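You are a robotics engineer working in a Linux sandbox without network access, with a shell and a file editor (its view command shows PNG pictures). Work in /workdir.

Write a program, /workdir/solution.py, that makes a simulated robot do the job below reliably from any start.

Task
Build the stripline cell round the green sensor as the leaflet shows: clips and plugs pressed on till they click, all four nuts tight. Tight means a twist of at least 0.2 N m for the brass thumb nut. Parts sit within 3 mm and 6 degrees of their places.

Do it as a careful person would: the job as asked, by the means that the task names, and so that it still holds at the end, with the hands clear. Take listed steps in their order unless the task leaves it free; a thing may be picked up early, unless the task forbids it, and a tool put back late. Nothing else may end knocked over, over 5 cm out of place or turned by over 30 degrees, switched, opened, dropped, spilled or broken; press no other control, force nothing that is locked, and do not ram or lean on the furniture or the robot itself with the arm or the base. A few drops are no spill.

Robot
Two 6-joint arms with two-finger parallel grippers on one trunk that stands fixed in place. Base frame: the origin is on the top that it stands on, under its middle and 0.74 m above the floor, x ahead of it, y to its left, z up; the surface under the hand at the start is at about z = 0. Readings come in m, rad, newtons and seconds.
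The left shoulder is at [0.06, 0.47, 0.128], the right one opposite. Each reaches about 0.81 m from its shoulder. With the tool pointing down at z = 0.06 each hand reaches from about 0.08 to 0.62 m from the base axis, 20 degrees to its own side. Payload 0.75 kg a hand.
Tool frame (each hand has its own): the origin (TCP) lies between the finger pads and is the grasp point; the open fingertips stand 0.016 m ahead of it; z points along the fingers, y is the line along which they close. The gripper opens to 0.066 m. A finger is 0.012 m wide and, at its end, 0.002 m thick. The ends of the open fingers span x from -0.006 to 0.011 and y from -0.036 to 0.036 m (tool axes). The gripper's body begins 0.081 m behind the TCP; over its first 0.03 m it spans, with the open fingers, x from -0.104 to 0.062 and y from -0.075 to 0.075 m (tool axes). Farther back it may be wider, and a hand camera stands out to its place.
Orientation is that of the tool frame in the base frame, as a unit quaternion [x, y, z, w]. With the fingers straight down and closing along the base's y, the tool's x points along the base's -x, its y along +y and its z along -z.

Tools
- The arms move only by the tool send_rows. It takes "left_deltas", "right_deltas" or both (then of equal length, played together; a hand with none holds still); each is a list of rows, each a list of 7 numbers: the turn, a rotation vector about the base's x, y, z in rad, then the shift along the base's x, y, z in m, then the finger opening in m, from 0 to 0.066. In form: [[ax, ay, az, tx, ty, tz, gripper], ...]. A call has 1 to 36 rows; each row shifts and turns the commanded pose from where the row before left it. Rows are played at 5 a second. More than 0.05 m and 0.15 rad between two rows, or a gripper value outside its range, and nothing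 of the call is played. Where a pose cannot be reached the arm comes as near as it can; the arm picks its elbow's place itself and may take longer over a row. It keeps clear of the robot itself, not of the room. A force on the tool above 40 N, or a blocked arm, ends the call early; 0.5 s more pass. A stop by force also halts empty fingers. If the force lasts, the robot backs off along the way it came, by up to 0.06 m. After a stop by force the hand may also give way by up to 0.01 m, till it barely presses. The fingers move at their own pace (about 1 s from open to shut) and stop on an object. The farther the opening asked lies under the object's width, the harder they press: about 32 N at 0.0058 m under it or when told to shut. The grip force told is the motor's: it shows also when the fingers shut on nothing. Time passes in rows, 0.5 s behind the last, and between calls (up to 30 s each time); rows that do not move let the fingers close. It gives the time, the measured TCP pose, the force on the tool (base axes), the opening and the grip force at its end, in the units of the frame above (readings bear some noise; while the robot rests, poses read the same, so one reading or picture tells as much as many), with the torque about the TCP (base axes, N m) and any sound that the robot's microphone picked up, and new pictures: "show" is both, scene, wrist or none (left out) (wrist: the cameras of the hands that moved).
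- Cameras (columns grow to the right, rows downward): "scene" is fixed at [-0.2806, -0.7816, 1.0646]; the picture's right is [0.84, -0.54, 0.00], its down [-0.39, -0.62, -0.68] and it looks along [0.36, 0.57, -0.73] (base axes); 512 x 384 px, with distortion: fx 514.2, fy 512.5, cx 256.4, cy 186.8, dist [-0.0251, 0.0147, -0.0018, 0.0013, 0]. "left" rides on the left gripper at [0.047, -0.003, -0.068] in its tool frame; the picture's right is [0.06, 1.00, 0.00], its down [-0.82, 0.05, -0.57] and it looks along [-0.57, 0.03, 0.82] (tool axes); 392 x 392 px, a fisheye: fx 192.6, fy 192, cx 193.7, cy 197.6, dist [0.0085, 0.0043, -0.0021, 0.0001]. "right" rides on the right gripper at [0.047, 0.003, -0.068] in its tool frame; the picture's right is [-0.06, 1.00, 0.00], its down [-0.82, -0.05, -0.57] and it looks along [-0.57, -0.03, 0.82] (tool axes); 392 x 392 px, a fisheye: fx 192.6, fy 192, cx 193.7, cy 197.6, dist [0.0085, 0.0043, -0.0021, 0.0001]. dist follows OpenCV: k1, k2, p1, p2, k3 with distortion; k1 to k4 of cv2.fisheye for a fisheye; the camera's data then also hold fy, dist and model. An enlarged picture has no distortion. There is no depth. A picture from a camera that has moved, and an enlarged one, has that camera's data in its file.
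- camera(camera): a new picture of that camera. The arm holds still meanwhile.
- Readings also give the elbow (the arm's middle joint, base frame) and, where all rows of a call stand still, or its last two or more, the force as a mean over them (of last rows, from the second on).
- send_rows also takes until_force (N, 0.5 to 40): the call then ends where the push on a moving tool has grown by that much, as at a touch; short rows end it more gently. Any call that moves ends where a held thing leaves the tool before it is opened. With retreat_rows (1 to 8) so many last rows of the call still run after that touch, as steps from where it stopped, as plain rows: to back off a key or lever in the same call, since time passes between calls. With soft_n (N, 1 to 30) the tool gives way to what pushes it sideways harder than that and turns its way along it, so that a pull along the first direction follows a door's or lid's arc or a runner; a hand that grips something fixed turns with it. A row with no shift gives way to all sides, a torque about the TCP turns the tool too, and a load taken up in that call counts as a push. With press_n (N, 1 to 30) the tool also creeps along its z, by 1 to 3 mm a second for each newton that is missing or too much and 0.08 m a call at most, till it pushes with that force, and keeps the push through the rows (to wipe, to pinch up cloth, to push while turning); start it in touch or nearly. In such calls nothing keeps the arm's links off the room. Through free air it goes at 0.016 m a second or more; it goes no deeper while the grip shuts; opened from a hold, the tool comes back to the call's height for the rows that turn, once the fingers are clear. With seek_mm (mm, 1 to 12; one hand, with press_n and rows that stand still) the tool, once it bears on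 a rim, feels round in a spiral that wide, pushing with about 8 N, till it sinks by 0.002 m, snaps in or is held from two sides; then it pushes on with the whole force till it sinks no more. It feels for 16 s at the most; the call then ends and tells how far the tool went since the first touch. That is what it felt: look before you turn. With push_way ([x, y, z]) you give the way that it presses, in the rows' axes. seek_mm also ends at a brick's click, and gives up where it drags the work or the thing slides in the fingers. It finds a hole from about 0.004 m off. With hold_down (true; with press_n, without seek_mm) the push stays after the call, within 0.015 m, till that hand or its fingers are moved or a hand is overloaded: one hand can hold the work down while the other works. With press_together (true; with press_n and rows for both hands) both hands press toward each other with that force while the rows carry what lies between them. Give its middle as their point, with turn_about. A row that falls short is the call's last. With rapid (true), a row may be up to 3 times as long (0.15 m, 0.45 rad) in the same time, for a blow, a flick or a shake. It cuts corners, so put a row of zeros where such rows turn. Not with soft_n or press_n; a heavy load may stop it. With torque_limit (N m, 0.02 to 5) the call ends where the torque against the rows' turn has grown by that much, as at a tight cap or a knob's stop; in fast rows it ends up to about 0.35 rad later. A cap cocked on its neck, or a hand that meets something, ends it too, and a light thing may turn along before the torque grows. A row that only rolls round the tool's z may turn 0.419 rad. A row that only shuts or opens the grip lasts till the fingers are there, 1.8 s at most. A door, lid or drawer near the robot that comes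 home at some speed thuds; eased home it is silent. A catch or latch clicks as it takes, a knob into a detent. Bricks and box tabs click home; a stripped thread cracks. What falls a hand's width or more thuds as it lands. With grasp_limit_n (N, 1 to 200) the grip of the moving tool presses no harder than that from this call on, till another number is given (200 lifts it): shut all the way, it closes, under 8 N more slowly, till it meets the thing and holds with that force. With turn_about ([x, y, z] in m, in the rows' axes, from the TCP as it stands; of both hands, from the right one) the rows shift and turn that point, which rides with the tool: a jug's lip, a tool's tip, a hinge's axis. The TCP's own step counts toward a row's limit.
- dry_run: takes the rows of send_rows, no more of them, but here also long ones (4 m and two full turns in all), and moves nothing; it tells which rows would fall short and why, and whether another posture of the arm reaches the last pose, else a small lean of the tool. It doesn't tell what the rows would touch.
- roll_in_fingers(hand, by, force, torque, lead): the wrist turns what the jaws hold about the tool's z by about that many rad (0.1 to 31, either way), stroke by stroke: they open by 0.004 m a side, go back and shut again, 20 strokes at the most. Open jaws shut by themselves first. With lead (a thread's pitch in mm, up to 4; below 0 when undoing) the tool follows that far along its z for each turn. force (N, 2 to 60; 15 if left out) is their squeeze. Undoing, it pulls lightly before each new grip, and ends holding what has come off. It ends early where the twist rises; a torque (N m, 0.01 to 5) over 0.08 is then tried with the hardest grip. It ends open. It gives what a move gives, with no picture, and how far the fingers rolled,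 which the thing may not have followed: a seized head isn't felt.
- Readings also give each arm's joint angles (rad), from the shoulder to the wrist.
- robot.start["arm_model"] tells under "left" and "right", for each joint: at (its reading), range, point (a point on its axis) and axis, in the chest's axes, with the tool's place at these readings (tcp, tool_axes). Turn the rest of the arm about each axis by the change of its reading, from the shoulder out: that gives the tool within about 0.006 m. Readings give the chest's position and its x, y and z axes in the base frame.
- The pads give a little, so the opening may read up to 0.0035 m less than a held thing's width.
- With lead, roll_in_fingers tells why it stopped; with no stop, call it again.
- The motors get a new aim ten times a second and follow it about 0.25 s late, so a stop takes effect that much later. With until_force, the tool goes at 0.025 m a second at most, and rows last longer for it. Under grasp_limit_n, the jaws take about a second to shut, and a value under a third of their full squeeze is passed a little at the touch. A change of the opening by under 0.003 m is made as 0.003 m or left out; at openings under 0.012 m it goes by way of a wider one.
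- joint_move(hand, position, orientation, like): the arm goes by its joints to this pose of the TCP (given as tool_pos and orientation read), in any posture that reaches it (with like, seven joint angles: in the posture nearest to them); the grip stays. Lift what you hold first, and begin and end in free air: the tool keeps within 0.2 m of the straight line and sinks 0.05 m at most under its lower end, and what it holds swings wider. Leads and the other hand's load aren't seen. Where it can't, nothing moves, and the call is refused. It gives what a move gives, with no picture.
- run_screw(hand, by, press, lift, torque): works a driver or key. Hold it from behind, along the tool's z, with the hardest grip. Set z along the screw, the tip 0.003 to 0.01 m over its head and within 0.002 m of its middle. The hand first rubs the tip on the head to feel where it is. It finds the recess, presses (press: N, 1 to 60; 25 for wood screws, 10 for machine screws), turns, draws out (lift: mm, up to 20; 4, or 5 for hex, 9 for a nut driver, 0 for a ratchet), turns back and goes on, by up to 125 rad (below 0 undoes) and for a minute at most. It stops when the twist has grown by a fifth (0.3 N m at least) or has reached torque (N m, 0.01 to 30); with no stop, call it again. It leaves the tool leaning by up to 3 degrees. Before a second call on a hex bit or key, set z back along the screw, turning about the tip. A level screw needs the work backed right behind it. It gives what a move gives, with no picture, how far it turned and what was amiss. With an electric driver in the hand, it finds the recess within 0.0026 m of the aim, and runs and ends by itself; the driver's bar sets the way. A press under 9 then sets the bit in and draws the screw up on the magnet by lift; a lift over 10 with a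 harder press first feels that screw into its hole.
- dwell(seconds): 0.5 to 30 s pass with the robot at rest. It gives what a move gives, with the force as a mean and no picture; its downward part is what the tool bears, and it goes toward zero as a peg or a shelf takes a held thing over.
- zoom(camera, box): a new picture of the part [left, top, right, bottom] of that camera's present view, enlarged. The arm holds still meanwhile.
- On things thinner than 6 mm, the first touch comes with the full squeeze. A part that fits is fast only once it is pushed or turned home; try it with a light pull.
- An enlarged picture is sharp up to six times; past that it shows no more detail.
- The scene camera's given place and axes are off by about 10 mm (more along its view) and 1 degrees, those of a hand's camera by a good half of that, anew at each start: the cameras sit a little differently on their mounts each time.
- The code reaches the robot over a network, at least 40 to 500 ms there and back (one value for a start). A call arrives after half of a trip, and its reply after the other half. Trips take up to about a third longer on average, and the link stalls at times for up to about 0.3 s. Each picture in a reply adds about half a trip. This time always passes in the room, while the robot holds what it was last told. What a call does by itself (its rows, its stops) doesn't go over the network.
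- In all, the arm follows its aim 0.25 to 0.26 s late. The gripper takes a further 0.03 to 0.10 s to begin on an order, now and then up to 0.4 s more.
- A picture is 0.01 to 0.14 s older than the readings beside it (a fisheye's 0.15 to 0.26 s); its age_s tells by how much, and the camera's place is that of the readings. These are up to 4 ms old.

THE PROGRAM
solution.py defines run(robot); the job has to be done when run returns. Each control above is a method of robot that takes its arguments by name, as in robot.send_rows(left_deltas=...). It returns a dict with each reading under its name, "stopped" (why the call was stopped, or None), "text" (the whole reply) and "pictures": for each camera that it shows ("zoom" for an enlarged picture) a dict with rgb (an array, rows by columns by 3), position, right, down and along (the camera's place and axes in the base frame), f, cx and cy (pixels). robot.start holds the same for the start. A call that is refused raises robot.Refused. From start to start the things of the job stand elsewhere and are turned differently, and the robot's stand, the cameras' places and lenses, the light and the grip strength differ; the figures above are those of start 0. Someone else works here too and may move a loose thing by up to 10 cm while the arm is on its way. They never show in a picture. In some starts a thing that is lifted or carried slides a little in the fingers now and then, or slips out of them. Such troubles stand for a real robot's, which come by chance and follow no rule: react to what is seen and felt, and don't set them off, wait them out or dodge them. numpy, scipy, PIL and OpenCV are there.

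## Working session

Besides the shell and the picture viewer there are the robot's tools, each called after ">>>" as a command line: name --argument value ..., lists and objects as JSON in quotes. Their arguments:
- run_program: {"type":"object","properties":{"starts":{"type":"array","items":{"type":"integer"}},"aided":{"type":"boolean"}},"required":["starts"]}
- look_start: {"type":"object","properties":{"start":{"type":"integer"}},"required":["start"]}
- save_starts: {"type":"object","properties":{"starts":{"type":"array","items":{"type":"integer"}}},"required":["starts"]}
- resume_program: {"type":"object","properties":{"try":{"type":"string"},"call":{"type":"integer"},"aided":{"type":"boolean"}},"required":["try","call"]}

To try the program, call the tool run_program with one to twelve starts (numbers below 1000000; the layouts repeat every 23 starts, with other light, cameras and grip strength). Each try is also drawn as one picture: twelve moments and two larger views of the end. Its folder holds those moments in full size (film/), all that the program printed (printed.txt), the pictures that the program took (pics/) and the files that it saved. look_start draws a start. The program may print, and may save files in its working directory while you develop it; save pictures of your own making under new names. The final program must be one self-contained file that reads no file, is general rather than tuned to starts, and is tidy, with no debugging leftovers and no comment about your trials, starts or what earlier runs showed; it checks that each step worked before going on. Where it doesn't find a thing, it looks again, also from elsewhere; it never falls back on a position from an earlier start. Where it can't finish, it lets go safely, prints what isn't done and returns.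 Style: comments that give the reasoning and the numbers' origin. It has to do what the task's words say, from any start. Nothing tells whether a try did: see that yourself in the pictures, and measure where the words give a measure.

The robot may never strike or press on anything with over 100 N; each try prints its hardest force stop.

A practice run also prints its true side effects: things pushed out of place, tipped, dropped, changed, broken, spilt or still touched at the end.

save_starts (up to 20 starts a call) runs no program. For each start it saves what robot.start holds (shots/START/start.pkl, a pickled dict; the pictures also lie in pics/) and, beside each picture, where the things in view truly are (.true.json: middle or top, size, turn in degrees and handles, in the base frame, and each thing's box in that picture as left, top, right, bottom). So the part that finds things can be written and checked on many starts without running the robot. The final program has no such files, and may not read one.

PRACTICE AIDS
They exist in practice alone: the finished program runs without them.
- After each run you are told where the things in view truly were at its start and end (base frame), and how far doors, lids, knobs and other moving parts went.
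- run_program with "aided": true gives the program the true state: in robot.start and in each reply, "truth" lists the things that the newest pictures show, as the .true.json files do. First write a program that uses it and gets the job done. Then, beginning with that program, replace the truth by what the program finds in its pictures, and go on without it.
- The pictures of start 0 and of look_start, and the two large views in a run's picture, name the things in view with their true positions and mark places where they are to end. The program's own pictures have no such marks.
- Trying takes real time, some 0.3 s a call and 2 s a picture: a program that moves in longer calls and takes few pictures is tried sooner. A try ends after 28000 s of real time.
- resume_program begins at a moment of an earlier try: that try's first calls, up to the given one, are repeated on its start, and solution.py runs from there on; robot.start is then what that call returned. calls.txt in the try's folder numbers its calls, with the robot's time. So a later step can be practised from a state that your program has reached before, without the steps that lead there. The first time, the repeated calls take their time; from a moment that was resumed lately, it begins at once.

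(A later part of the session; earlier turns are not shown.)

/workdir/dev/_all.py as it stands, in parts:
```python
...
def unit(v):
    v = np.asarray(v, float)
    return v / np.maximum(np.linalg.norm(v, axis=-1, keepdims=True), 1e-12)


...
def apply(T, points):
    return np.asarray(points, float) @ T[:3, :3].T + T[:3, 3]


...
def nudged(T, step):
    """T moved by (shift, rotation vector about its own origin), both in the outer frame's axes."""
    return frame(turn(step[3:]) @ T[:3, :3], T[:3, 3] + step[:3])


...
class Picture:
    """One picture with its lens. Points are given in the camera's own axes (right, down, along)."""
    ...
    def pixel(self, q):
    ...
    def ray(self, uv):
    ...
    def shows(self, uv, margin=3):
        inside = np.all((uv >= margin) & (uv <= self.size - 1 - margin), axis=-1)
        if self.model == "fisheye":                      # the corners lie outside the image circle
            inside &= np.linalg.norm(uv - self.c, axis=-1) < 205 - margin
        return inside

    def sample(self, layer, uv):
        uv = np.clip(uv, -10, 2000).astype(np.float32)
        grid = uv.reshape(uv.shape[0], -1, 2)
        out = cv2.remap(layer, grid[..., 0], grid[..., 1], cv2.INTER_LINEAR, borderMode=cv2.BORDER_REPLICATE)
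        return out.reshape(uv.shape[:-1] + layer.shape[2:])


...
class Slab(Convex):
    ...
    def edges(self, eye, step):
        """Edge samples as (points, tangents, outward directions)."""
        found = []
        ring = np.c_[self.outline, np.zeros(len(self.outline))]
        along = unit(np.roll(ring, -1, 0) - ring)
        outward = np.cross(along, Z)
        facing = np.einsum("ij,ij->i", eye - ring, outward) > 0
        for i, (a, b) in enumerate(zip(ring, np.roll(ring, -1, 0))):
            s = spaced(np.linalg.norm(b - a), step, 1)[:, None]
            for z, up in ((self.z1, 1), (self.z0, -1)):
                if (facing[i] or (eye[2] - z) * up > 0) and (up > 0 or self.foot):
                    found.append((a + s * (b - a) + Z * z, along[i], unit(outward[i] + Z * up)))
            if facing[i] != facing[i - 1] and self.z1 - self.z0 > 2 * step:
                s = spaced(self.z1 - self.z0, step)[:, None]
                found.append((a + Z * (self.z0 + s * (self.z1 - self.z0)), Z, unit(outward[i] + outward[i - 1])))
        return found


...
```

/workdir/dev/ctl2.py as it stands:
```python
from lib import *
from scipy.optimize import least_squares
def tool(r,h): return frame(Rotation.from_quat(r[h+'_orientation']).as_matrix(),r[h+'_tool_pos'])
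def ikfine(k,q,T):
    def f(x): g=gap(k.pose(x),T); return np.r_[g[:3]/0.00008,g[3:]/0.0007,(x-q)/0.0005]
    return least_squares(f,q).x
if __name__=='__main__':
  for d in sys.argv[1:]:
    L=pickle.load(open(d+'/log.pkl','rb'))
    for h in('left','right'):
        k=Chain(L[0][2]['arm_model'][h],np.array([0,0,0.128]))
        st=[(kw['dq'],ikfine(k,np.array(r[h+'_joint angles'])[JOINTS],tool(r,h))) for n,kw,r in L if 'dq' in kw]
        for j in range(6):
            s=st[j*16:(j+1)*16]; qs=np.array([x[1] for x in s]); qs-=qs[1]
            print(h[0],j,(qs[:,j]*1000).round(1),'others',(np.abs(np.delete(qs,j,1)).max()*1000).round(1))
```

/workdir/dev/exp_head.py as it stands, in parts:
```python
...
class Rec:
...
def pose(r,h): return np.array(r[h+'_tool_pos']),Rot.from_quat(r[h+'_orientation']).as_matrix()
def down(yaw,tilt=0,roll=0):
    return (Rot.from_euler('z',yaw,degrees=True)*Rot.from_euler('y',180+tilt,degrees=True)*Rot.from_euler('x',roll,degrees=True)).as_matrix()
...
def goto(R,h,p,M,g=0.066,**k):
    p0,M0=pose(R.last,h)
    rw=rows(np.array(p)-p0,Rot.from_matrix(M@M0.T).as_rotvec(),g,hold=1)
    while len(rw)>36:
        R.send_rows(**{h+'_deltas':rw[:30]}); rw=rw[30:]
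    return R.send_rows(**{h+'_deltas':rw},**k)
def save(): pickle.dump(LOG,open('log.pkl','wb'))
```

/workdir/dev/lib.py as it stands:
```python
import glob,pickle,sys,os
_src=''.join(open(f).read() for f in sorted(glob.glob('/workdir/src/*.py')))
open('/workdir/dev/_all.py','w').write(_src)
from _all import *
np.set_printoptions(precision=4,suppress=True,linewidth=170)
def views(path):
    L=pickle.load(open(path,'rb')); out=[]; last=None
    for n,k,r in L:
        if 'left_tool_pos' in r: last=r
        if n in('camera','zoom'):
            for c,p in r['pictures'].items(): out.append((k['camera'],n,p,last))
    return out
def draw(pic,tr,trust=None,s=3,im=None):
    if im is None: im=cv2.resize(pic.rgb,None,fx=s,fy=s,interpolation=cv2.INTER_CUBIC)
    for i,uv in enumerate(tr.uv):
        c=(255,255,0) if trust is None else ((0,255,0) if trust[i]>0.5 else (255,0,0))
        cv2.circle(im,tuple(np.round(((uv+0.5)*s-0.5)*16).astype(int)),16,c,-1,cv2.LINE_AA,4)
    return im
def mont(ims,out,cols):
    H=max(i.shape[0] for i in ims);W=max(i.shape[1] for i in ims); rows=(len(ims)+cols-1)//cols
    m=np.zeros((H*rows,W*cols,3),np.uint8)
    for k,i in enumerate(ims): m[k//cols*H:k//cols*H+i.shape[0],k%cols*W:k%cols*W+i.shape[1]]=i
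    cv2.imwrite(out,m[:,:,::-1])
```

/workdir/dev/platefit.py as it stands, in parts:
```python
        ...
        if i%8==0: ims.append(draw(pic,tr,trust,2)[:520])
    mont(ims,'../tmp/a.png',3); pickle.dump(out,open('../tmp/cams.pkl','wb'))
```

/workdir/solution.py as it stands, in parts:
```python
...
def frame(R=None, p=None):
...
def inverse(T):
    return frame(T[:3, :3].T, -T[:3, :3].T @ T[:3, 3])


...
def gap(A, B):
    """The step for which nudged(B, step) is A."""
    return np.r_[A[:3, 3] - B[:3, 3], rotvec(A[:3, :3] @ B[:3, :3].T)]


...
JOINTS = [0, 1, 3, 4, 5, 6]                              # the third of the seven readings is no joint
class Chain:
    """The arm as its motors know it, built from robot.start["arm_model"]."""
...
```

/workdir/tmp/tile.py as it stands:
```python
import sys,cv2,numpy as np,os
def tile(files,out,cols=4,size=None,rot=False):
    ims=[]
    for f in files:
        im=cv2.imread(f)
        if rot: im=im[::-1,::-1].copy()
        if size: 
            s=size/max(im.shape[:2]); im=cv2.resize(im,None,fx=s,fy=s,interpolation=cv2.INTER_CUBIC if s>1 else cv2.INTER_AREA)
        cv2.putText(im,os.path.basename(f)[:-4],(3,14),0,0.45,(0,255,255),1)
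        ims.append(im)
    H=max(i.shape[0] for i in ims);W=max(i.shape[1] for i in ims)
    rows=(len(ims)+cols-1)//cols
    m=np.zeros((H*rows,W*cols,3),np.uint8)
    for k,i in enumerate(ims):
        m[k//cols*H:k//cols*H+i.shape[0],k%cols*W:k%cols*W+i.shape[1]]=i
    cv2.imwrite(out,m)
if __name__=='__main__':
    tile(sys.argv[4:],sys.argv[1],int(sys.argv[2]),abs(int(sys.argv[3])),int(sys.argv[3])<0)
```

```bash
cd /workdir/dev; python3 ctl2.py $(ls -d ../runs/* | tail -2); cd ..; d=$(ls -d runs/* | tail -1); ls $d/pics/*.png | tail -16 | tr '\n' ' '; python3 tmp/tile.py tmp/a.png 4 450 $(ls $d/pics/*.png | tail -16 | awk 'NR%4==1||NR%4==2')
```

```text
l 0 [-35.3   0.    0.2  -2.4  -8.2 -12.2 -16.8 -24.2 -24.6 -21.2 -17.4 -11.7  -5.6  -3.   -3.   -2.8] others 6.8
l 1 [-12.2   0.    0.4   0.8   0.6   0.7   0.3  -0.2  -0.9  -0.9  -1.2  -1.3  -1.3   1.6   7.2   7.3] others 7.0
l 2 [-29.    0.    0.9  -2.6  -4.4  -8.3 -16.8 -18.2 -18.1 -17.7 -13.4  -9.9  -7.4   2.7   3.5   3.7] others 4.9
l 3 [-35.3   0.    0.5  -6.8 -13.9 -14.  -21.3 -23.9 -26.3 -26.3 -19.3 -10.3 -10.3  -5.3  -4.8  -4.8] others 4.8
l 4 [-29.7   0.    3.7   3.2  -5.1 -13.7 -13.7 -23.8 -24.4 -17.  -10.6 -10.4  -3.7   3.6   3.8   3.8] others 4.9
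l 5 [-28.    0.    0.4  -1.4  -1.3 -16.9 -16.9 -24.3 -24.3 -18.2 -18.  -13.5  -6.6  -6.1  -6.1  -6.1] others 4.9
r 0 [-26.6   0.   -0.1  -0.1  -1.9  -7.7 -11.9 -16.  -17.7 -17.6 -14.   -7.6  -4.3   0.7   0.7   0.8] others 7.1
r 1 [-17.3   0.    0.6   0.8   0.4   0.3  -6.6  -8.6  -8.5  -8.9  -9.2  -8.8   0.2   1.9   2.1   2.7] others 4.0
r 2 [-28.3   0.   -0.3   0.3  -4.3 -12.1 -19.1 -20.6 -20.6 -20.6 -16.6 -13.5  -7.1   1.8   1.9   2. ] others 9.3
r 3 [-36.9   0.   -3.5  -8.7 -13.9 -18.8 -23.3 -33.3 -28.3 -24.6 -23.3 -11.4 -11.2  -5.4  -5.4  -5.3] others 5.7
r 4 [-34.3   0.   -6.8  -6.8 -13.6 -20.7 -20.7 -27.2 -27.2 -24.2 -20.9 -18.2  -5.    2.1   2.6   2.6] others 4.3
r 5 [-34.9   0.    0.    0.  -10.5 -10.6 -18.7 -19.4 -19.4 -19.4 -13.7 -10.1  -4.8  -4.8  -4.8  -3.3] others 5.6
l 0 [-32.    0.    0.2  -0.2  -4.6  -9.3 -13.7 -20.5 -20.5 -20.8 -17.8 -10.8  -6.9  -2.1  -2.1  -2. ] others 6.7
l 1 [-11.6   0.    5.5   5.2   5.2   5.3   0.4   0.   -0.6   0.1  -0.   -0.7  -0.7   3.3   3.4   3.6] others 9.5
l 2 [-24.7   0.    1.9   1.5   1.6  -0.1  -9.2 -10.7 -11.3 -11.4 -10.3  -6.9  -2.7   5.    5.    5.3] others 5.7
l 3 [-28.4   0.    3.3  -3.1  -3.5 -10.2 -17.3 -17.3 -17.3 -17.  -10.6 -10.6  -2.9   4.7   5.    5. ] others 4.8
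l 4 [-36.9   0.    1.8  -0.5 -15.9 -15.6 -18.  -30.4 -30.2 -19.4 -19.1  -8.8  -8.8   3.2   3.2   3.1] others 1.4
l 5 [-26.    0.    2.    2.    2.   -8.6  -8.8 -18.7 -19.3 -19.4 -16.8 -12.1  -5.4  -2.   -2.   -2. ] others 3.9
r 0 [-29.3   0.    0.1  -0.5  -4.6  -9.4 -13.3 -16.3 -16.5 -16.9 -12.2  -6.8  -1.3  -1.8  -1.7  -1.5] others 6.0
r 1 [-21.4   0.    2.7   2.5   2.3  -2.7  -8.3 -11.7 -12.  -11.3 -11.4  -2.2  -1.9   3.9   4.1   4.2] others 7.5
r 2 [-22.9   0.    1.2   0.7   0.4  -3.2  -8.8 -11.9 -12.8 -13.4 -12.5 -11.1  -5.1  -0.3   1.7   1.9] others 4.9
r 3 [-31.2   0.    1.2   0.9  -7.6  -6.9 -18.1 -18.2 -17.9 -14.8 -14.8  -7.5  -1.9   3.    3.    3. ] others 4.9
r 4 [-33.7   0.    3.   -5.2  -5.3 -13.5 -13.5 -20.5 -20.7 -13.8 -12.   -7.3  -1.9   5.9   7.7   7.6] others 5.0
r 5 [-23.    0.    0.    0.2   0.1  -3.8  -3.8 -19.4 -19.1 -13.8  -9.4  -9.1   5.    6.4   6.4   7. ] others 5.0
runs/006_start3/pics/118_left.png runs/006_start3/pics/119_zoom.png runs/006_start3/pics/120_right.png runs/006_start3/pics/121_zoom.png runs/006_start3/pics/123_left.png runs/006_start3/pics/124_zoom.png runs/006_start3/pics/126_right.png runs/006_start3/pics/127_zoom.png runs/006_start3/pics/129_left.png runs/006_start3/pics/130_zoom.png runs/006_start3/pics/131_right.png runs/006_start3/pics/132_zoom.png runs/006_start3/pics/135_left.png runs/006_start3/pics/136_zoom.png runs/006_start3/pics/137_right.png runs/006_start3/pics/138_zoom.png 
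```

View /workdir/tmp/a.png

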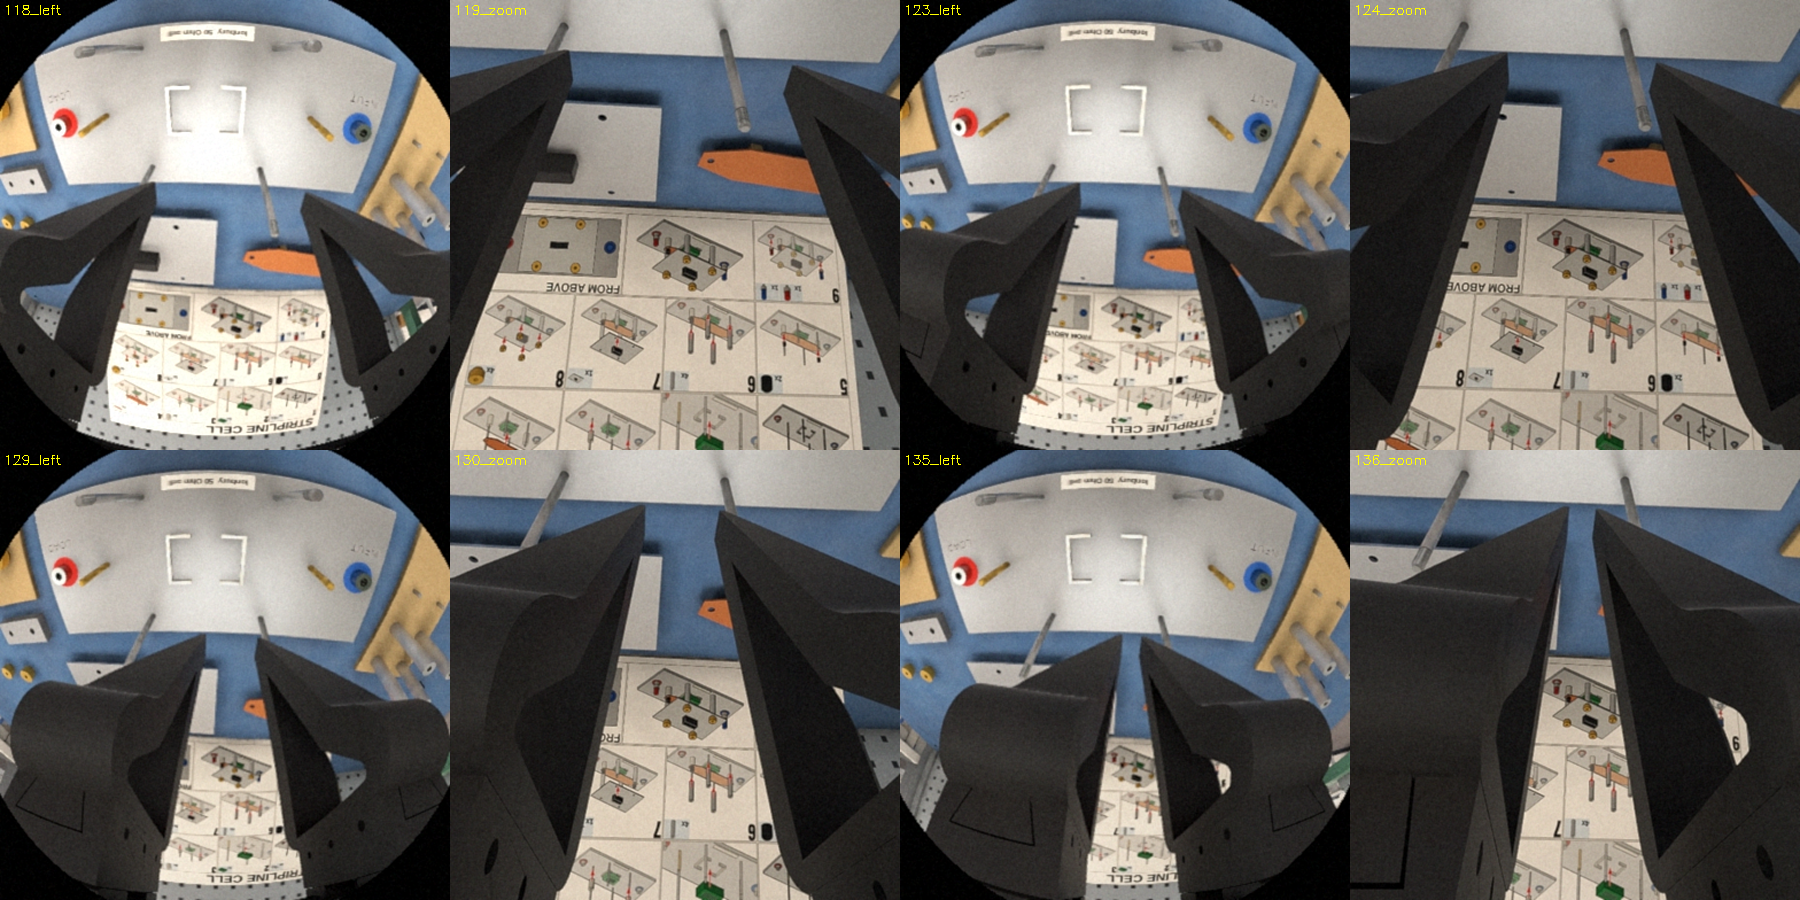

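```bash
cd /workdir; cat > dev/e4.py <<'E'
def run(robot):
    R=Rec(robot); S=robot.start; h='left'
    ch=Chain(S['arm_model'][h],np.array([0,0,0.128]))
    goto(R,'left',[0.3,0.06,0.16],down(0))
    def T(): p,M=pose(R.last,h); return frame(M,p)
    def row(g): return [*map(float,np.r_[g[3:],g[:3]]),0.066]
    zero=row(np.zeros(6))
    def series(tag,fn):
        fn(np.zeros(3)); fn(np.zeros(3)); T0=T(); acc=np.zeros(3); t0=R.last['t']; out=[]
        for d in [(0,0,0)]*2+[(.5,0,0)]*3+[(0,.5,0)]*3+[(-.7,-.7,0)]*3:
            d=np.array(d)/1000; acc+=d; fn(d); g=gap(T(),T0); out.append(np.r_[(g[:3]-acc)*1000,g[3:]*1000])
        out=np.array(out); print(tag,'std',out.std(0).round(2),'max',abs(out).max(0).round(1),'s/each',round((R.last['t']-t0)/11,2))
    up=np.r_[0,0,0.015,0,0,0]
    series('vert',lambda d:R.send_rows(left_deltas=[row(up+np.r_[d,0,0,0]),zero,row(-up)]))
    series('vert slow',lambda d:R.send_rows(left_deltas=[row(up+np.r_[d,0,0,0]),zero]+[row(-up/4)]*4))
    q=np.array(R.last[h+'_joint angles'])[JOINTS]
    for amp in (1,1.6):
        dq=amp*np.array([0.02,-0.03,0.025,0.02,0.02,0.02]); hop=gap(ch.pose(q+dq),ch.pose(q)); print(hop)
        series(f'joint {amp}',lambda d:R.send_rows(left_deltas=[row(hop+np.r_[d,0,0,0]),zero,row(-hop)]))
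        series(f'joint2 {amp}',lambda d:R.send_rows(left_deltas=[row(hop+np.r_[d,0,0,0]),zero,row(-hop/2),row(-hop/2),zero]))
    tgt=T()
    def jm(d):
        tgt[:3,3]+=d
        R.send_rows(left_deltas=[row(hop),zero])
        R.joint_move(hand=h,position=list(map(float,tgt[:3,3])),orientation=list(map(float,Rot.from_matrix(tgt[:3,:3]).as_quat())))
    series('joint_move',jm); print(gap(T(),tgt),R.last['text'])
    def jm2(d):
        tgt[:3,3]+=d
        R.joint_move(hand=h,position=list(map(float,tgt[:3,3])),orientation=list(map(float,Rot.from_matrix(tgt[:3,:3]).as_quat())))
    series('joint_move only',jm2); print(gap(T(),tgt))
    save()
E
cat src/10* src/50* dev/exp_head.py dev/e4.py > solution.py
```

```text
(no output)
```

>>> run_program --starts '[1]'

```text
start 1: the program ran to its end; ended at 147 s after 118 calls; force stops 0; side effects: none; picture: runs/007_start1/film.png
truly, at the start (base frame, m): pillar middle [0.386, 0.239, 0.044], turned 175.0 degrees; pillar middle [0.382, 0.187, 0.044], turned 175.0 degrees; pillar middle [0.334, 0.243, 0.044], turned 175.0 degrees; pillar middle [0.33, 0.191, 0.044], turned 175.0 degrees; white insulator middle [0.521, 0.109, 0.017], turned 115.0 degrees; white insulator middle [0.342, 0.344, 0.017], turned 37.0 degrees; green sensor middle [0.067, -0.294, 0.009], turned -16.0 degrees; copper strip middle [0.457, 0.115, 0.013], turned -90.0 degrees; cell roof middle [0.469, -0.118, 0.026], turned -87.0 degrees; brass thumb nut middle [0.412, -0.262, 0.009], turned -84.0 degrees; brass thumb nut middle [0.347, -0.357, 0.009], turned -26.0 degrees; brass thumb nut middle [0.227, -0.226, 0.017], turned 180.0 degrees; brass thumb nut middle [0.479, -0.298, 0.009], turned -114.0 degrees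; contact clip middle [0.255, 0.304, 0.008], turned 100.0 degrees; contact clip middle [0.167, 0.324, 0.008], turned 15.0 degrees; blue attenuator middle [0.252, -0.276, 0.033], turned 53.0 degrees
truly, at the end (base frame, m): pillar middle [0.386, 0.239, 0.044], turned 175.0 degrees; pillar middle [0.382, 0.187, 0.044], turned 175.0 degrees; pillar middle [0.334, 0.243, 0.044], turned 175.0 degrees; pillar middle [0.33, 0.191, 0.044], turned 175.0 degrees; white insulator middle [0.521, 0.109, 0.017], turned 115.0 degrees; white insulator middle [0.342, 0.344, 0.017], turned 37.0 degrees; green sensor middle [0.067, -0.294, 0.009], turned -16.0 degrees; copper strip middle [0.457, 0.115, 0.013], turned -90.0 degrees; cell roof middle [0.469, -0.118, 0.026], turned -87.0 degrees; brass thumb nut middle [0.412, -0.262, 0.009], turned -84.0 degrees; brass thumb nut middle [0.347, -0.357, 0.009], turned -26.0 degrees; brass thumb nut middle [0.227, -0.226, 0.017], turned 180.0 degrees; brass thumb nut middle [0.479, -0.298, 0.009], turned -114.0 degrees; contact clip middle [0.255, 0.304, 0.008], turned 100.0 degrees; contact clip middle [0.167, 0.324, 0.008], turned 15.0 degrees; blue attenuator middle [0.252, -0.276, 0.033], turned 53.0 degrees
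vert std [0.67 0.45 0.97 1.96 0.77 0.01] max [2.1 1.1 3.6 6.  4.  0. ] s/each 1.19
vert slow std [0.66 0.7  1.22 1.34 0.99 0.  ] max [1.5 1.4 2.4 4.  2.  0. ] s/each 1.78
[-0.0168  0.0025  0.0067  0.0033  0.0248  0.0011]
joint 1 std [0.62 0.34 0.33 1.97 0.85 1.15] max [1.3 0.8 1.  6.  2.  4. ] s/each 1.22
joint2 1 std [0.41 0.66 0.57 2.86 2.15 2.33] max [0.8 1.8 1.3 4.  8.  4. ] s/each 1.59
[-0.0269  0.0043  0.0107  0.0058  0.0396  0.0014]
joint 1.6 std [0.71 0.8  0.66 1.87 2.95 1.67] max [1.6 2.9 1.8 4.  4.  4. ] s/each 1.21
joint2 1.6 std [0.52 0.39 0.43 1.54 1.54 2.61] max [ 1.6  1.2  1.   6.   2.  10. ] s/each 1.58
joint_move std [0.14 0.23 0.18 3.29 1.73 1.33] max [0.6 0.6 0.5 4.  4.  6. ] s/each 1.82
[-0.0034  0.0029 -0.0084  0.026   0.0159 -0.0002] t: 136.5
left_tool_pos: [0.2904, 0.0638, 0.1547]
left_orientation: [0.002, 1.0, 0.009, -0.012]
left_wrist_force: [-4.9, 8.7, -2.5]
left_wrist_torque: [0.04, 0.09, 0.1]
left_gripper_width: 0.066
left_grip_force: 0.0
left_joint angles: [1.049, 0.407, 0.0, 1.248, 0.012, 1.513, 1.044]
left_elbow: [0.146, 0.3189, 0.38]
right_tool_pos: [0.3194, -0.2694, 0.2913]
right_orientation: [-0.002, 1.0, -0.007, -0.006]
right_wrist_force: [0.1, -0.2, -0.8]
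right_wrist_torque: [-0.03, -0.01, 0.01]
right_gripper_width: 0.066
right_grip_force: 0.0
right_joint angles: [0.66, -0.073, 0.0, 1.443, -0.002, 1.789, 0.656]
right_elbow: [0.0901, -0.4468, 0.4321]
chest position: [-0.0001, -0.0002, 0.128]
chest axes: [[1.0, 0.0, 0.0], [0.0, 1.0, 0.0], [0.0, 0.0, 1.0]]
joint_move only std [0.98 0.56 0.09 1.   0.   0.57] max [2.4 1.2 0.2 2.  0.  2. ] s/each 0.78
[-0.      0.0023 -0.0085  0.016   0.012  -0.0021]
```

```bash
cd /workdir; d=$(ls -d runs/* | tail -1); grep -v -E '^(right|chest|left_)' $d/printed.txt
```

```text
vert std [0.67 0.45 0.97 1.96 0.77 0.01] max [2.1 1.1 3.6 6.  4.  0. ] s/each 1.19
vert slow std [0.66 0.7  1.22 1.34 0.99 0.  ] max [1.5 1.4 2.4 4.  2.  0. ] s/each 1.78
[-0.0168  0.0025  0.0067  0.0033  0.0248  0.0011]
joint 1 std [0.62 0.34 0.33 1.97 0.85 1.15] max [1.3 0.8 1.  6.  2.  4. ] s/each 1.22
joint2 1 std [0.41 0.66 0.57 2.86 2.15 2.33] max [0.8 1.8 1.3 4.  8.  4. ] s/each 1.59
[-0.0269  0.0043  0.0107  0.0058  0.0396  0.0014]
joint 1.6 std [0.71 0.8  0.66 1.87 2.95 1.67] max [1.6 2.9 1.8 4.  4.  4. ] s/each 1.21
joint2 1.6 std [0.52 0.39 0.43 1.54 1.54 2.61] max [ 1.6  1.2  1.   6.   2.  10. ] s/each 1.58
joint_move std [0.14 0.23 0.18 3.29 1.73 1.33] max [0.6 0.6 0.5 4.  4.  6. ] s/each 1.82
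[-0.0034  0.0029 -0.0084  0.026   0.0159 -0.0002] t: 136.5
joint_move only std [0.98 0.56 0.09 1.   0.   0.57] max [2.4 1.2 0.2 2.  0.  2. ] s/each 0.78
[-0.      0.0023 -0.0085  0.016   0.012  -0.0021]
```

```bash
cd /workdir/dev
cat > fing1.py <<'E'
from lib import *
from scipy.optimize import least_squares
from ctl2 import tool
for d in ('006_start3','006_start1'):
  V=views(f'../runs/{d}/log.pkl')
  for h,n,p,r in V:
    if n!='zoom' or h!='left': continue
    pic=Picture(p); M=inverse(tool(r,h))@pic.told; w=r[h+'_gripper_width']
    m=(cv2.GaussianBlur(pic.rgb,(0,0),1).max(2)<80).astype(np.uint8); m=cv2.morphologyEx(m,cv2.MORPH_OPEN,np.ones((3,3)))
    cs=sorted(cv2.findContours(m,cv2.RETR_EXTERNAL,cv2.CHAIN_APPROX_NONE)[0],key=cv2.contourArea)[-2:]
    for c in cs:
        P=cv2.approxPolyDP(c,1.5,True)[:,0].astype(float); side=np.sign(P[:,0].mean()-196)
        rays=pic.ray(P)@M[:3,:3].T; t=(side*w/2-M[1,3])/rays[:,1]; Q=M[:3,3]+rays*t[:,None]
        print(d,w,side,[(tuple(map(int,a)),tuple(map(float,(b[[0,2]]*1000).round(1)))) for a,b in zip(P,Q) if 2<a[0]<389][:7])
E
python3 fing1.py
```

```text
006_start3 0.066 1.0 [((298, 57), (11.1, 8.3)), ((291, 78), (3.4, 8.6)), ((291, 84), (1.9, 7.2)), ((304, 118), (-0.6, -7.4)), ((304, 125), (-2.1, -8.8)), ((293, 125), (-7.0, -2.9)), ((263, 119), (-25.2, 22.6))]
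006_start3 0.066 -1.0 [((180, 82), (-2739.3, 4555.9)), ((165, 79), (-206.3, 358.3)), ((107, 76), (-10.3, 26.9)), ((104, 47), (1.8, 27.8)), ((102, 44), (3.9, 25.9)), ((90, 45), (8.8, 13.6)), ((11, 146), (9.7, -33.5))]
006_start3 0.044 1.0 [((267, 54), (13.0, 5.0)), ((261, 83), (3.6, 4.0)), ((270, 117), (1.2, -10.1)), ((268, 119), (-0.3, -9.2)), ((258, 117), (-6.0, -1.0)), ((225, 120), (-46.6, 47.4)), ((220, 123), (-59.5, 60.4))]
006_start3 0.044 -1.0 [((136, 46), (0.2, 34.0)), ((125, 47), (8.4, 14.5)), ((43, 72), (27.0, -36.0)), ((4, 82), (30.1, -43.8)), ((8, 198), (18.3, -50.0)), ((14, 199), (17.2, -49.3)), ((21, 391), (-6.8, -61.7))]
006_start3 0.022 1.0 [((235, 53), (16.8, -3.3)), ((231, 81), (8.9, -4.3)), ((238, 117), (7.8, -19.0)), ((234, 120), (4.4, -15.9)), ((223, 122), (-7.0, -2.8)), ((219, 130), (-14.2, 1.6)), ((240, 129), (7.3, -22.7))]
006_start3 0.022 -1.0 [((168, 48), (-15.7, 69.6)), ((94, 75), (33.4, -46.4)), ((80, 74), (35.2, -49.5)), ((76, 81), (35.2, -50.5)), ((70, 85), (35.5, -51.7)), ((90, 391), (2.8, -63.0)), ((91, 384), (3.1, -62.5))]
006_start3 0.008 1.0 [((215, 52), (23.2, -17.2)), ((211, 77), (16.2, -15.5)), ((219, 134), (16.9, -35.5)), ((222, 138), (18.7, -38.3)), ((226, 170), (18.4, -44.3)), ((225, 180), (17.0, -44.9)), ((229, 184), (19.0, -47.1))]
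006_start3 0.008 -1.0 [((189, 50), (74.5, -130.1)), ((184, 50), (243.3, -501.2)), ((130, 75), (43.2, -62.8)), ((81, 73), (45.0, -65.9)), ((76, 80), (45.0, -66.1)), ((76, 84), (44.9, -66.1)), ((99, 85), (44.4, -65.3))]
006_start1 0.066 -1.0 [((133, 81), (-42.8, 78.1)), ((114, 78), (-16.9, 37.5)), ((82, 78), (3.0, 3.4)), ((74, 52), (12.5, 1.5)), ((64, 53), (15.1, -4.6)), ((40, 61), (18.6, -16.2)), ((32, 61), (20.1, -19.0))]
006_start1 0.066 1.0 [((349, 80), (19.4, -18.9)), ((334, 76), (17.2, -13.4)), ((325, 71), (16.2, -9.0)), ((297, 64), (9.8, 7.0)), ((294, 68), (7.8, 8.2)), ((289, 87), (1.1, 7.5)), ((289, 94), (-0.7, 5.9))]
006_start1 0.0439 -1.0 [((112, 54), (14.2, -1.6)), ((105, 54), (17.1, -7.7)), ((47, 74), (26.9, -35.1)), ((21, 74), (30.0, -40.5)), ((11, 85), (29.9, -42.8)), ((12, 391), (-2.7, -61.9)), ((53, 267), (-0.7, -48.5))]
006_start1 0.0439 1.0 [((386, 22), (37.2, -35.7)), ((340, 92), (25.2, -33.1)), ((319, 85), (22.6, -26.8)), ((277, 65), (15.1, -4.6)), ((260, 63), (8.2, 10.0)), ((255, 85), (-0.1, 9.9)), ((255, 93), (-2.1, 8.0))]
006_start1 0.0221 -1.0 [((149, 56), (16.5, -6.2)), ((144, 56), (20.3, -14.2)), ((87, 79), (34.1, -47.5)), ((72, 76), (36.0, -50.2)), ((23, 75), (39.3, -55.9)), ((15, 86), (39.2, -56.8)), ((59, 87), (36.4, -52.6))]
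006_start1 0.0221 1.0 [((224, 61), (7.0, 12.5)), ((221, 91), (-3.1, 9.8)), ((225, 117), (-3.5, -4.0)), ((217, 121), (-15.6, 8.8)), ((208, 120), (-35.8, 34.3)), ((190, 123), (-187.5, 214.7)), ((180, 128), (-7974.2, 9238.6))]
006_start1 0.0079 1.0 [((387, 20), (44.7, -60.2)), ((336, 99), (41.1, -59.5)), ((336, 104), (40.9, -59.6)), ((341, 100), (41.3, -59.8)), ((387, 31), (44.4, -60.4))]
006_start1 0.0079 -1.0 [((16, 81), (45.9, -66.8)), ((13, 87), (45.9, -66.9)), ((96, 89), (44.6, -64.9)), ((97, 91), (44.6, -64.9)), ((86, 98), (44.8, -65.4)), ((117, 391), (35.6, -67.2)), ((152, 201), (32.8, -58.9))]
```

```bash
cd /workdir/dev; cat > fing2.py <<'E'
from lib import *
from scipy.optimize import least_squares
from ctl2 import tool
obs=[]  # (key,pic,M,w)
for d in ('006_start3','006_start1'):
  for h,n,p,r in views(f'../runs/{d}/log.pkl'):
    pic=Picture(p); obs.append(((int(d[-1]),h),pic,inverse(tool(r,h))@pic.told,r[h+'_gripper_width']))
for s in range(20):
    r=pickle.load(open(f'../shots/{s}/start.pkl','rb'))
    for h in('left','right'):
        pic=Picture(r['pictures'][h]); obs.append(((s,h),pic,inverse(tool(r,h))@pic.told,r[h+'_gripper_width']))
keys=sorted(set(o[0] for o in obs))
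MT={h:np.mean([o[2] for o in obs if o[0][1]==h],0) for h in('left','right')}
for h in MT: u,_,vt=np.linalg.svd(MT[h][:3,:3]); MT[h][:3,:3]=u@vt; print(h,MT[h])
# params: A(x,z) B(x,z) C(x) at z=-0.05, A'(x,y,z) D(x,y) at z=-0.025, pad y at tip, at C
g0=np.array([0.006,0.016,-0.005,0.015,-0.005, 0.006,0.002,0.016, 0.012,0.022, 0,0])
def segs(g):
    A=[g[0],g[10],g[1]];B=[g[2],g[10],g[3]];C=[g[4],g[11],-0.05];A2=g[5:8];D=[g[8],g[9],-0.025]
    out=[]
    for a,b,n,lo,hi in((A,B,5,0.15,0.75),(B,C,20,0.08,1),(A2,D,16,0.04,1)):
        s=np.linspace(lo,hi,n)[:,None]; out.append((np.array(a)*(1-s)+np.array(b)*s,np.tile(unit(np.array(b)-a),(n,1)),))
    return np.vstack([o[0] for o in out]),np.vstack([o[1] for o in out]),np.r_[[1]*25,[-1]*16]
def proj(g,m,o):
    key,pic,_,w=o; P,T,sg=segs(g); C=inverse(nudged(MT[key[1]],m)); U=[];N=[]
    for s in(1,-1):
        Pw=P*[1,s,1]+[0,s*w/2,0]; u=pic.pixel(apply(C,Pw)); t=unit(pic.pixel(apply(C,Pw+1e-4*T*[1,s,1]))-u)
        U.append(u); N.append(np.c_[-t[:,1],t[:,0]]*(s*sg)[:,None])
    return np.vstack(U),np.vstack(N)
def measure(g,m,o,reach):
    pic=o[1]; u,n=proj(g,m,o); off=np.arange(-reach,reach+.01,.5); t=np.c_[n[:,1],-n[:,0]]
    L=pic.soft.mean(2)[:,:,None]
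    pr=np.mean([pic.sample(pic.soft,u[:,None]+off[:,None]*n[:,None]+k*t[:,None]).mean(2) for k in(-1,0,1)],0)
    d=np.gradient(pr,axis=1); inner=np.minimum.accumulate(pr[:,::-1],1)[:,::-1]; 
    sc=d*(np.c_[pr[:,:1].repeat(4,1),pr[:,:-4]]<9.0)
    i=np.clip(sc.argmax(1),1,len(off)-2); k=np.arange(len(u)); a,b,c=d[k,i-1],d[k,i],d[k,i+1]
    s=off[i]+0.5*np.clip(0.5*(a-c)/np.minimum(a-2*b+c,-1e-9),-1,1)
    return u+s[:,None]*n,n,(sc[k,i]>0.15)&pic.shows(u,5)
g=g0.copy(); ms={k:np.zeros(6) for k in keys}
# coarse start for each mount
for k in keys:
    o=[o for o in obs if o[0]==k and o[1].model=='fisheye'][0]; best=None
    for x in np.arange(-9,10,1.5):
      for y in np.arange(-9,10,1.5):
        for z in np.arange(-12,13,3):
            m=np.r_[x,y,z,0,0,0]/1000; u,n=proj(g,m,o); v=o[1].sample(o[1].soft,np.stack([u+2.5*n,u-2.5*n],1)).mean(2); sc=np.clip(v[:,0]-v[:,1],-2,2).sum()
            if best is None or sc>best[0]: best=(sc,m)
    ms[k]=best[1]
for reach in(10,8,6,4,3,3):
    n=len(g); N=n+6*len(keys); H=np.diag(1/np.r_[[0.004]*10,0.0003,0.001,([0.004]*3+[0.006]*3)*len(keys)]**2); x0=np.r_[g-g0,np.concatenate([ms[k] for k in keys])]; b=-H@x0; rs=[]
    for o in obs:
        m=ms[o[0]]; zoom=o[1].f[0]/192; tg,nn,ok=measure(g,m,o,reach*zoom); f=lambda g,m:np.einsum('ij,ij->i',proj(g,m,o)[0]-tg,nn)
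        r=f(g,m); J=np.zeros((len(r),N)); k=n+6*keys.index(o[0])
        for j in range(n): J[:,j]=(f(g+1e-6*np.eye(n)[j],m)-r)/1e-6
        for j in range(6): J[:,k+j]=(f(g,m+1e-6*np.eye(6)[j])-r)/1e-6
        w=ok/(1+(r/(0.2*reach*zoom))**2)/0.7**2; H+=J.T@(J*w[:,None]); b-=J.T@(w*r); rs+=list(r[ok])
    st=np.linalg.solve(H,b); g=g+st[:n]
    for i,k in enumerate(keys): ms[k]=ms[k]+st[n+6*i:n+6*i+6]
    print((g*1000).round(2),np.median(np.abs(rs)).round(2))
M=np.array([ms[k] for k in keys]); print(M.mean(0)*1000,M.std(0)*1000); print(ms[1,'left']*1000,ms[1,'right']*1000)
ims=[]
for o in obs[1:8:2][:3]+obs[32:35]:
    im=cv2.resize(o[1].rgb,None,fx=1.5,fy=1.5)
    for u in proj(g,ms[o[0]],o)[0]: cv2.circle(im,tuple(((u+.5)*1.5).astype(int)),1,(255,255,0),-1)
    ims.append(im[:400] if o[1].model!='fisheye' else im[188:])
mont(ims,'../tmp/a.png',3)
E
time python3 fing2.py
```

```text
left [[ 0.0597 -0.8165 -0.5742  0.047 ]
 [ 0.9982  0.0493  0.0337 -0.0027]
 [ 0.0008 -0.5752  0.818  -0.0689]
 [ 0.      0.      0.      1.    ]]
right [[-0.0599 -0.8164 -0.5744  0.0472]
 [ 0.9982 -0.0487 -0.0349  0.003 ]
 [ 0.0005 -0.5755  0.8178 -0.0692]
 [ 0.      0.      0.      1.    ]]
[ 5.78 17.65 -3.38 17.73 -7.67  7.66  3.3  16.89 16.1  20.67  0.43  1.34] 2.11
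[  5.96  17.46  -3.46  17.64 -10.36   8.39   1.89  16.36  16.07  21.3    0.54   2.28] 0.93
[  6.    17.03  -3.23  17.34 -12.54   8.6    1.44  16.09  16.13  21.48   0.47   3.11] 0.7
[  6.02  16.78  -3.09  17.15 -13.75   8.66   1.26  15.97  16.21  21.42   0.43   3.51] 0.54
[  6.01  16.62  -2.94  17.04 -14.78   8.67   1.23  15.96  16.31  21.13   0.39   3.73] 0.47
[  6.    16.31  -2.25  16.59 -18.24   8.67   1.36  16.04  16.48  20.62   0.24   4.63] 0.44
[ 0.0829 -1.0879 -0.1979 -8.1309 -0.0479 -3.6988] [4.8472 3.4397 5.0197 9.9182 5.4004 6.4843]
[ -3.3585  -1.5921  10.6277 -34.4134  14.7234  -8.2392] [-1.9974 -5.6707  8.3459  4.5463 -9.8108  7.8829]
real	0m21.167s
user	0m23.950s
sys	0m0.393s
```

View /workdir/tmp/a.png

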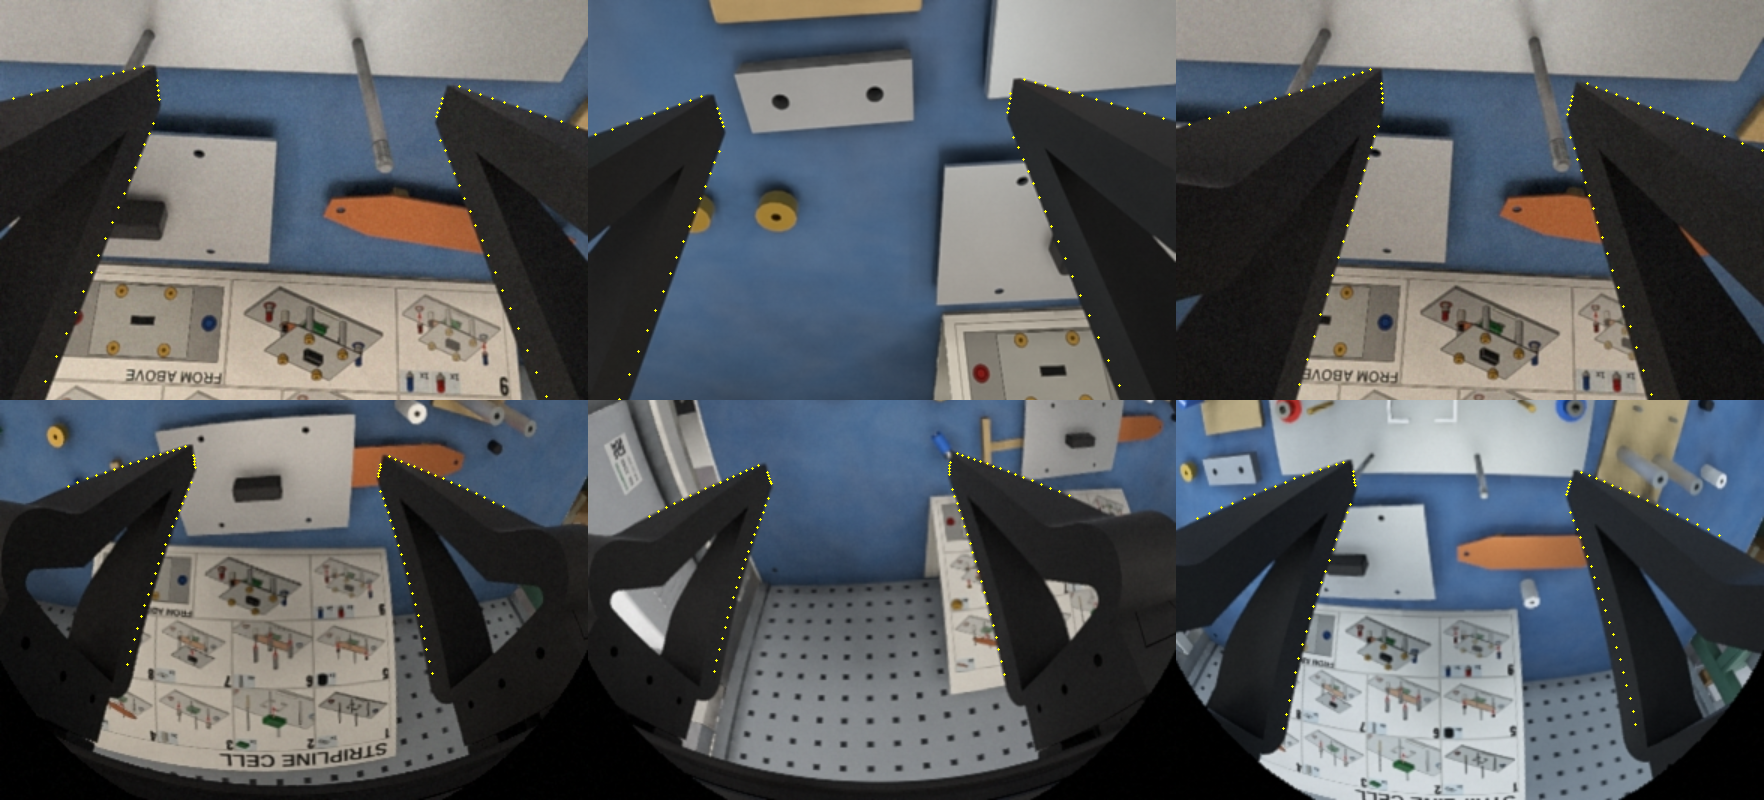

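```bash
cd /workdir/dev; sed -i 's/for reach in(10,8,6,4,3,3):/for reach in(10,8,8,6,6,6,4,4,4,3,3,3,2,2,2):/; s/\[0.004\]\*10,0.0003,0.001/[0.004]*4,0.03,0.004,0.004,0.004,0.03,0.03,0.0003,0.01/; s/-0.005,0.015,-0.005, 0.006,0.002,0.016, 0.012,0.022, 0,0/-0.004,0.016,-0.02, 0.006,0.002,0.016, 0.016,0.021, 0,0.004/' fing2.py; cat >> fing2.py <<'E'
for o in obs[:16]:
    tg,nn,ok=measure(g,ms[o[0]],o,4); r=np.einsum('ij,ij->i',proj(g,ms[o[0]],o)[0]-tg,nn); r[~ok]=np.nan
    import warnings; warnings.simplefilter('ignore')
    if o[1].model!='fisheye': print(o[0],o[3],[np.nanmedian(r[a:b]).round(1).item() for k in(0,41) for a,b in((k,k+5),(k+5,k+12),(k+12,k+19),(k+19,k+25),(k+25,k+33),(k+33,k+41))])
E
time python3 fing2.py | tail -16
```

```text
[  6.    15.98  -1.3   16.04 -25.59   8.43   1.68  16.18  16.57  19.8   -0.03   6.72] 0.14
[  6.    15.98  -1.29  16.04 -25.58   8.44   1.66  16.18  16.57  19.81  -0.03   6.71] 0.14
[  6.    15.98  -1.3   16.04 -25.58   8.44   1.66  16.18  16.57  19.8   -0.03   6.71] 0.14
[  6.    15.97  -1.29  16.03 -25.55   8.45   1.63  16.19  16.57  19.81  -0.04   6.7 ] 0.14
[  6.01  15.96  -1.29  16.03 -25.54   8.46   1.62  16.18  16.57  19.81  -0.04   6.7 ] 0.13
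[  6.01  15.96  -1.29  16.02 -25.55   8.45   1.62  16.18  16.57  19.81  -0.04   6.7 ] 0.13
[-0.1276 -0.2832  0.0032 -1.8301 -0.0239 -0.6143] [4.5494 2.932  4.888  5.431  4.8757 5.2254]
[-2.6061  0.955  11.0468 -8.4375  2.2713  4.1664] [-2.6065 -5.3071  8.4239  8.38   -3.7987  9.6889]
(3, 'left') 0.066 [0.3, 0.1, 0.1, -0.0, -0.0, -0.0, -0.3, -0.4, -0.5, -0.4, -0.0, 0.2]
(3, 'right') 0.066 [0.1, -0.0, -0.2, -0.2, -0.0, -0.1, -0.0, -0.2, -0.2, -0.1, 0.2, 0.1]
(3, 'left') 0.044 [0.2, 0.1, 0.0, 0.1, 0.1, 0.1, -0.3, -0.2, -0.2, -0.3, 0.0, 0.0]
(3, 'right') 0.044 [0.1, 0.1, 0.0, -0.0, -0.1, -0.1, 0.0, -0.3, -0.2, -0.1, 0.2, 0.2]
(3, 'left') 0.022 [0.1, 0.1, 0.1, 0.2, 0.2, 0.2, -0.4, -0.1, -0.3, -0.1, -0.0, -0.0]
(3, 'right') 0.022 [0.2, -0.1, 0.1, 0.0, -0.1, -0.2, -0.0, -0.3, -0.2, -0.1, 0.5, 0.3]
(3, 'left') 0.008 [0.2, 0.0, 0.1, 0.1, 0.3, 0.3, -0.2, -0.1, -0.1, 0.0, -0.0, -0.0]
(3, 'right') 0.008 [0.3, 0.0, -0.0, -0.2, -0.1, -0.2, -0.0, -0.2, -0.2, -0.1, 0.6, 0.4]
real	0m25.997s
user	0m33.468s
sys	0m0.244s
```

```bash
cd /workdir/dev
cat > col1.py <<'E'
from lib import *
import json
st={}; tb=[]
for s in range(20):
    r=pickle.load(open(f'../shots/{s}/start.pkl','rb'))
    for h in('left','right'):
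        pic=Picture(r['pictures'][h]); L=pic.log; up=L[20:190,60:330].reshape(-1,3)
        bl=up[(up[:,2]-up[:,0]>0.3)]; t=np.median(bl,0); tb.append(t)
        for th in json.load(open(f'../shots/{s}/pics/000_{h}.true.json'))['things']:
            if 'box' not in th: continue
            a,b,c,d=th['box']
            if a<5 or b<5 or c>385 or d>175: continue
            P=L[b:d+1,a:c+1].reshape(-1,3)-t; n=th['name']
            key={'green sensor':P[:,1]-P[:,2],'blue attenuator':P[:,2]-P[:,1],'red load':P[:,0]-P[:,1],'contact clip':-P[:,2],'white insulator':P[:,0],'brass thumb nut':P[:,0]-P[:,2],'copper strip':P[:,0]-P[:,2],'cell roof':P[:,0],'pillar':P[:,2]}[n]
            v=np.median(P[key>=np.percentile(key,80)],0); st.setdefault(n,[]).append([v[0]-v[1],v[2]-v[1],v[1]])
tb=np.array(tb); print('table r-g b-g g',np.percentile(np.c_[tb[:,0]-tb[:,1],tb[:,2]-tb[:,1],tb[:,1]],[0,50,100],axis=0).T.round(2).tolist())
for n,v in st.items(): print(n,len(v),np.percentile(v,[0,10,50,90,100],axis=0).T.round(2).tolist())
ims=[cv2.resize(pickle.load(open(f'../shots/{s}/start.pkl','rb'))['pictures'][h]['rgb'][:240],None,fx=0.8,fy=0.8,interpolation=cv2.INTER_AREA) for s in range(4,19) for h in('left','right')]
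mont(ims,'../tmp/a.png',6)
E
python3 col1.py
```

```text
table r-g b-g g [[-0.34, -0.26, -0.21], [0.19, 0.25, 0.33], [4.46, 4.74, 5.03]]
pillar 64 [[-0.02, 0.01, 0.22, 0.27, 0.37], [-0.45, -0.27, -0.22, -0.01, 0.0], [0.01, 0.05, 0.21, 0.43, 0.49]]
white insulator 18 [[-0.0, 0.16, 0.24, 0.28, 0.3], [-0.29, -0.28, -0.25, -0.15, 0.0], [-2.12, -0.62, 0.62, 0.83, 0.9]]
brass thumb nut 51 [[0.26, 0.41, 0.46, 0.48, 0.5], [-1.02, -1.01, -0.96, -0.88, -0.24], [-2.4, 0.08, 0.29, 0.5, 0.66]]
contact clip 31 [[0.02, 0.05, 0.14, 0.25, 0.34], [-0.4, -0.28, -0.12, -0.07, -0.04], [-2.41, -2.13, -0.91, -0.74, -0.5]]
green sensor 12 [[-0.54, -0.52, -0.49, -0.39, 0.33], [-0.83, -0.82, -0.8, -0.75, -0.35], [-2.27, 0.28, 0.4, 0.44, 0.45]]
blue attenuator 11 [[-0.29, -0.28, -0.24, -0.07, 0.29], [-0.22, 0.19, 0.25, 0.27, 0.28], [-2.39, -0.14, -0.03, 0.05, 0.06]]
copper strip 4 [[0.72, 0.72, 0.73, 0.74, 0.74], [-0.74, -0.73, -0.73, -0.72, -0.72], [-0.15, -0.15, -0.12, 0.01, 0.07]]
```

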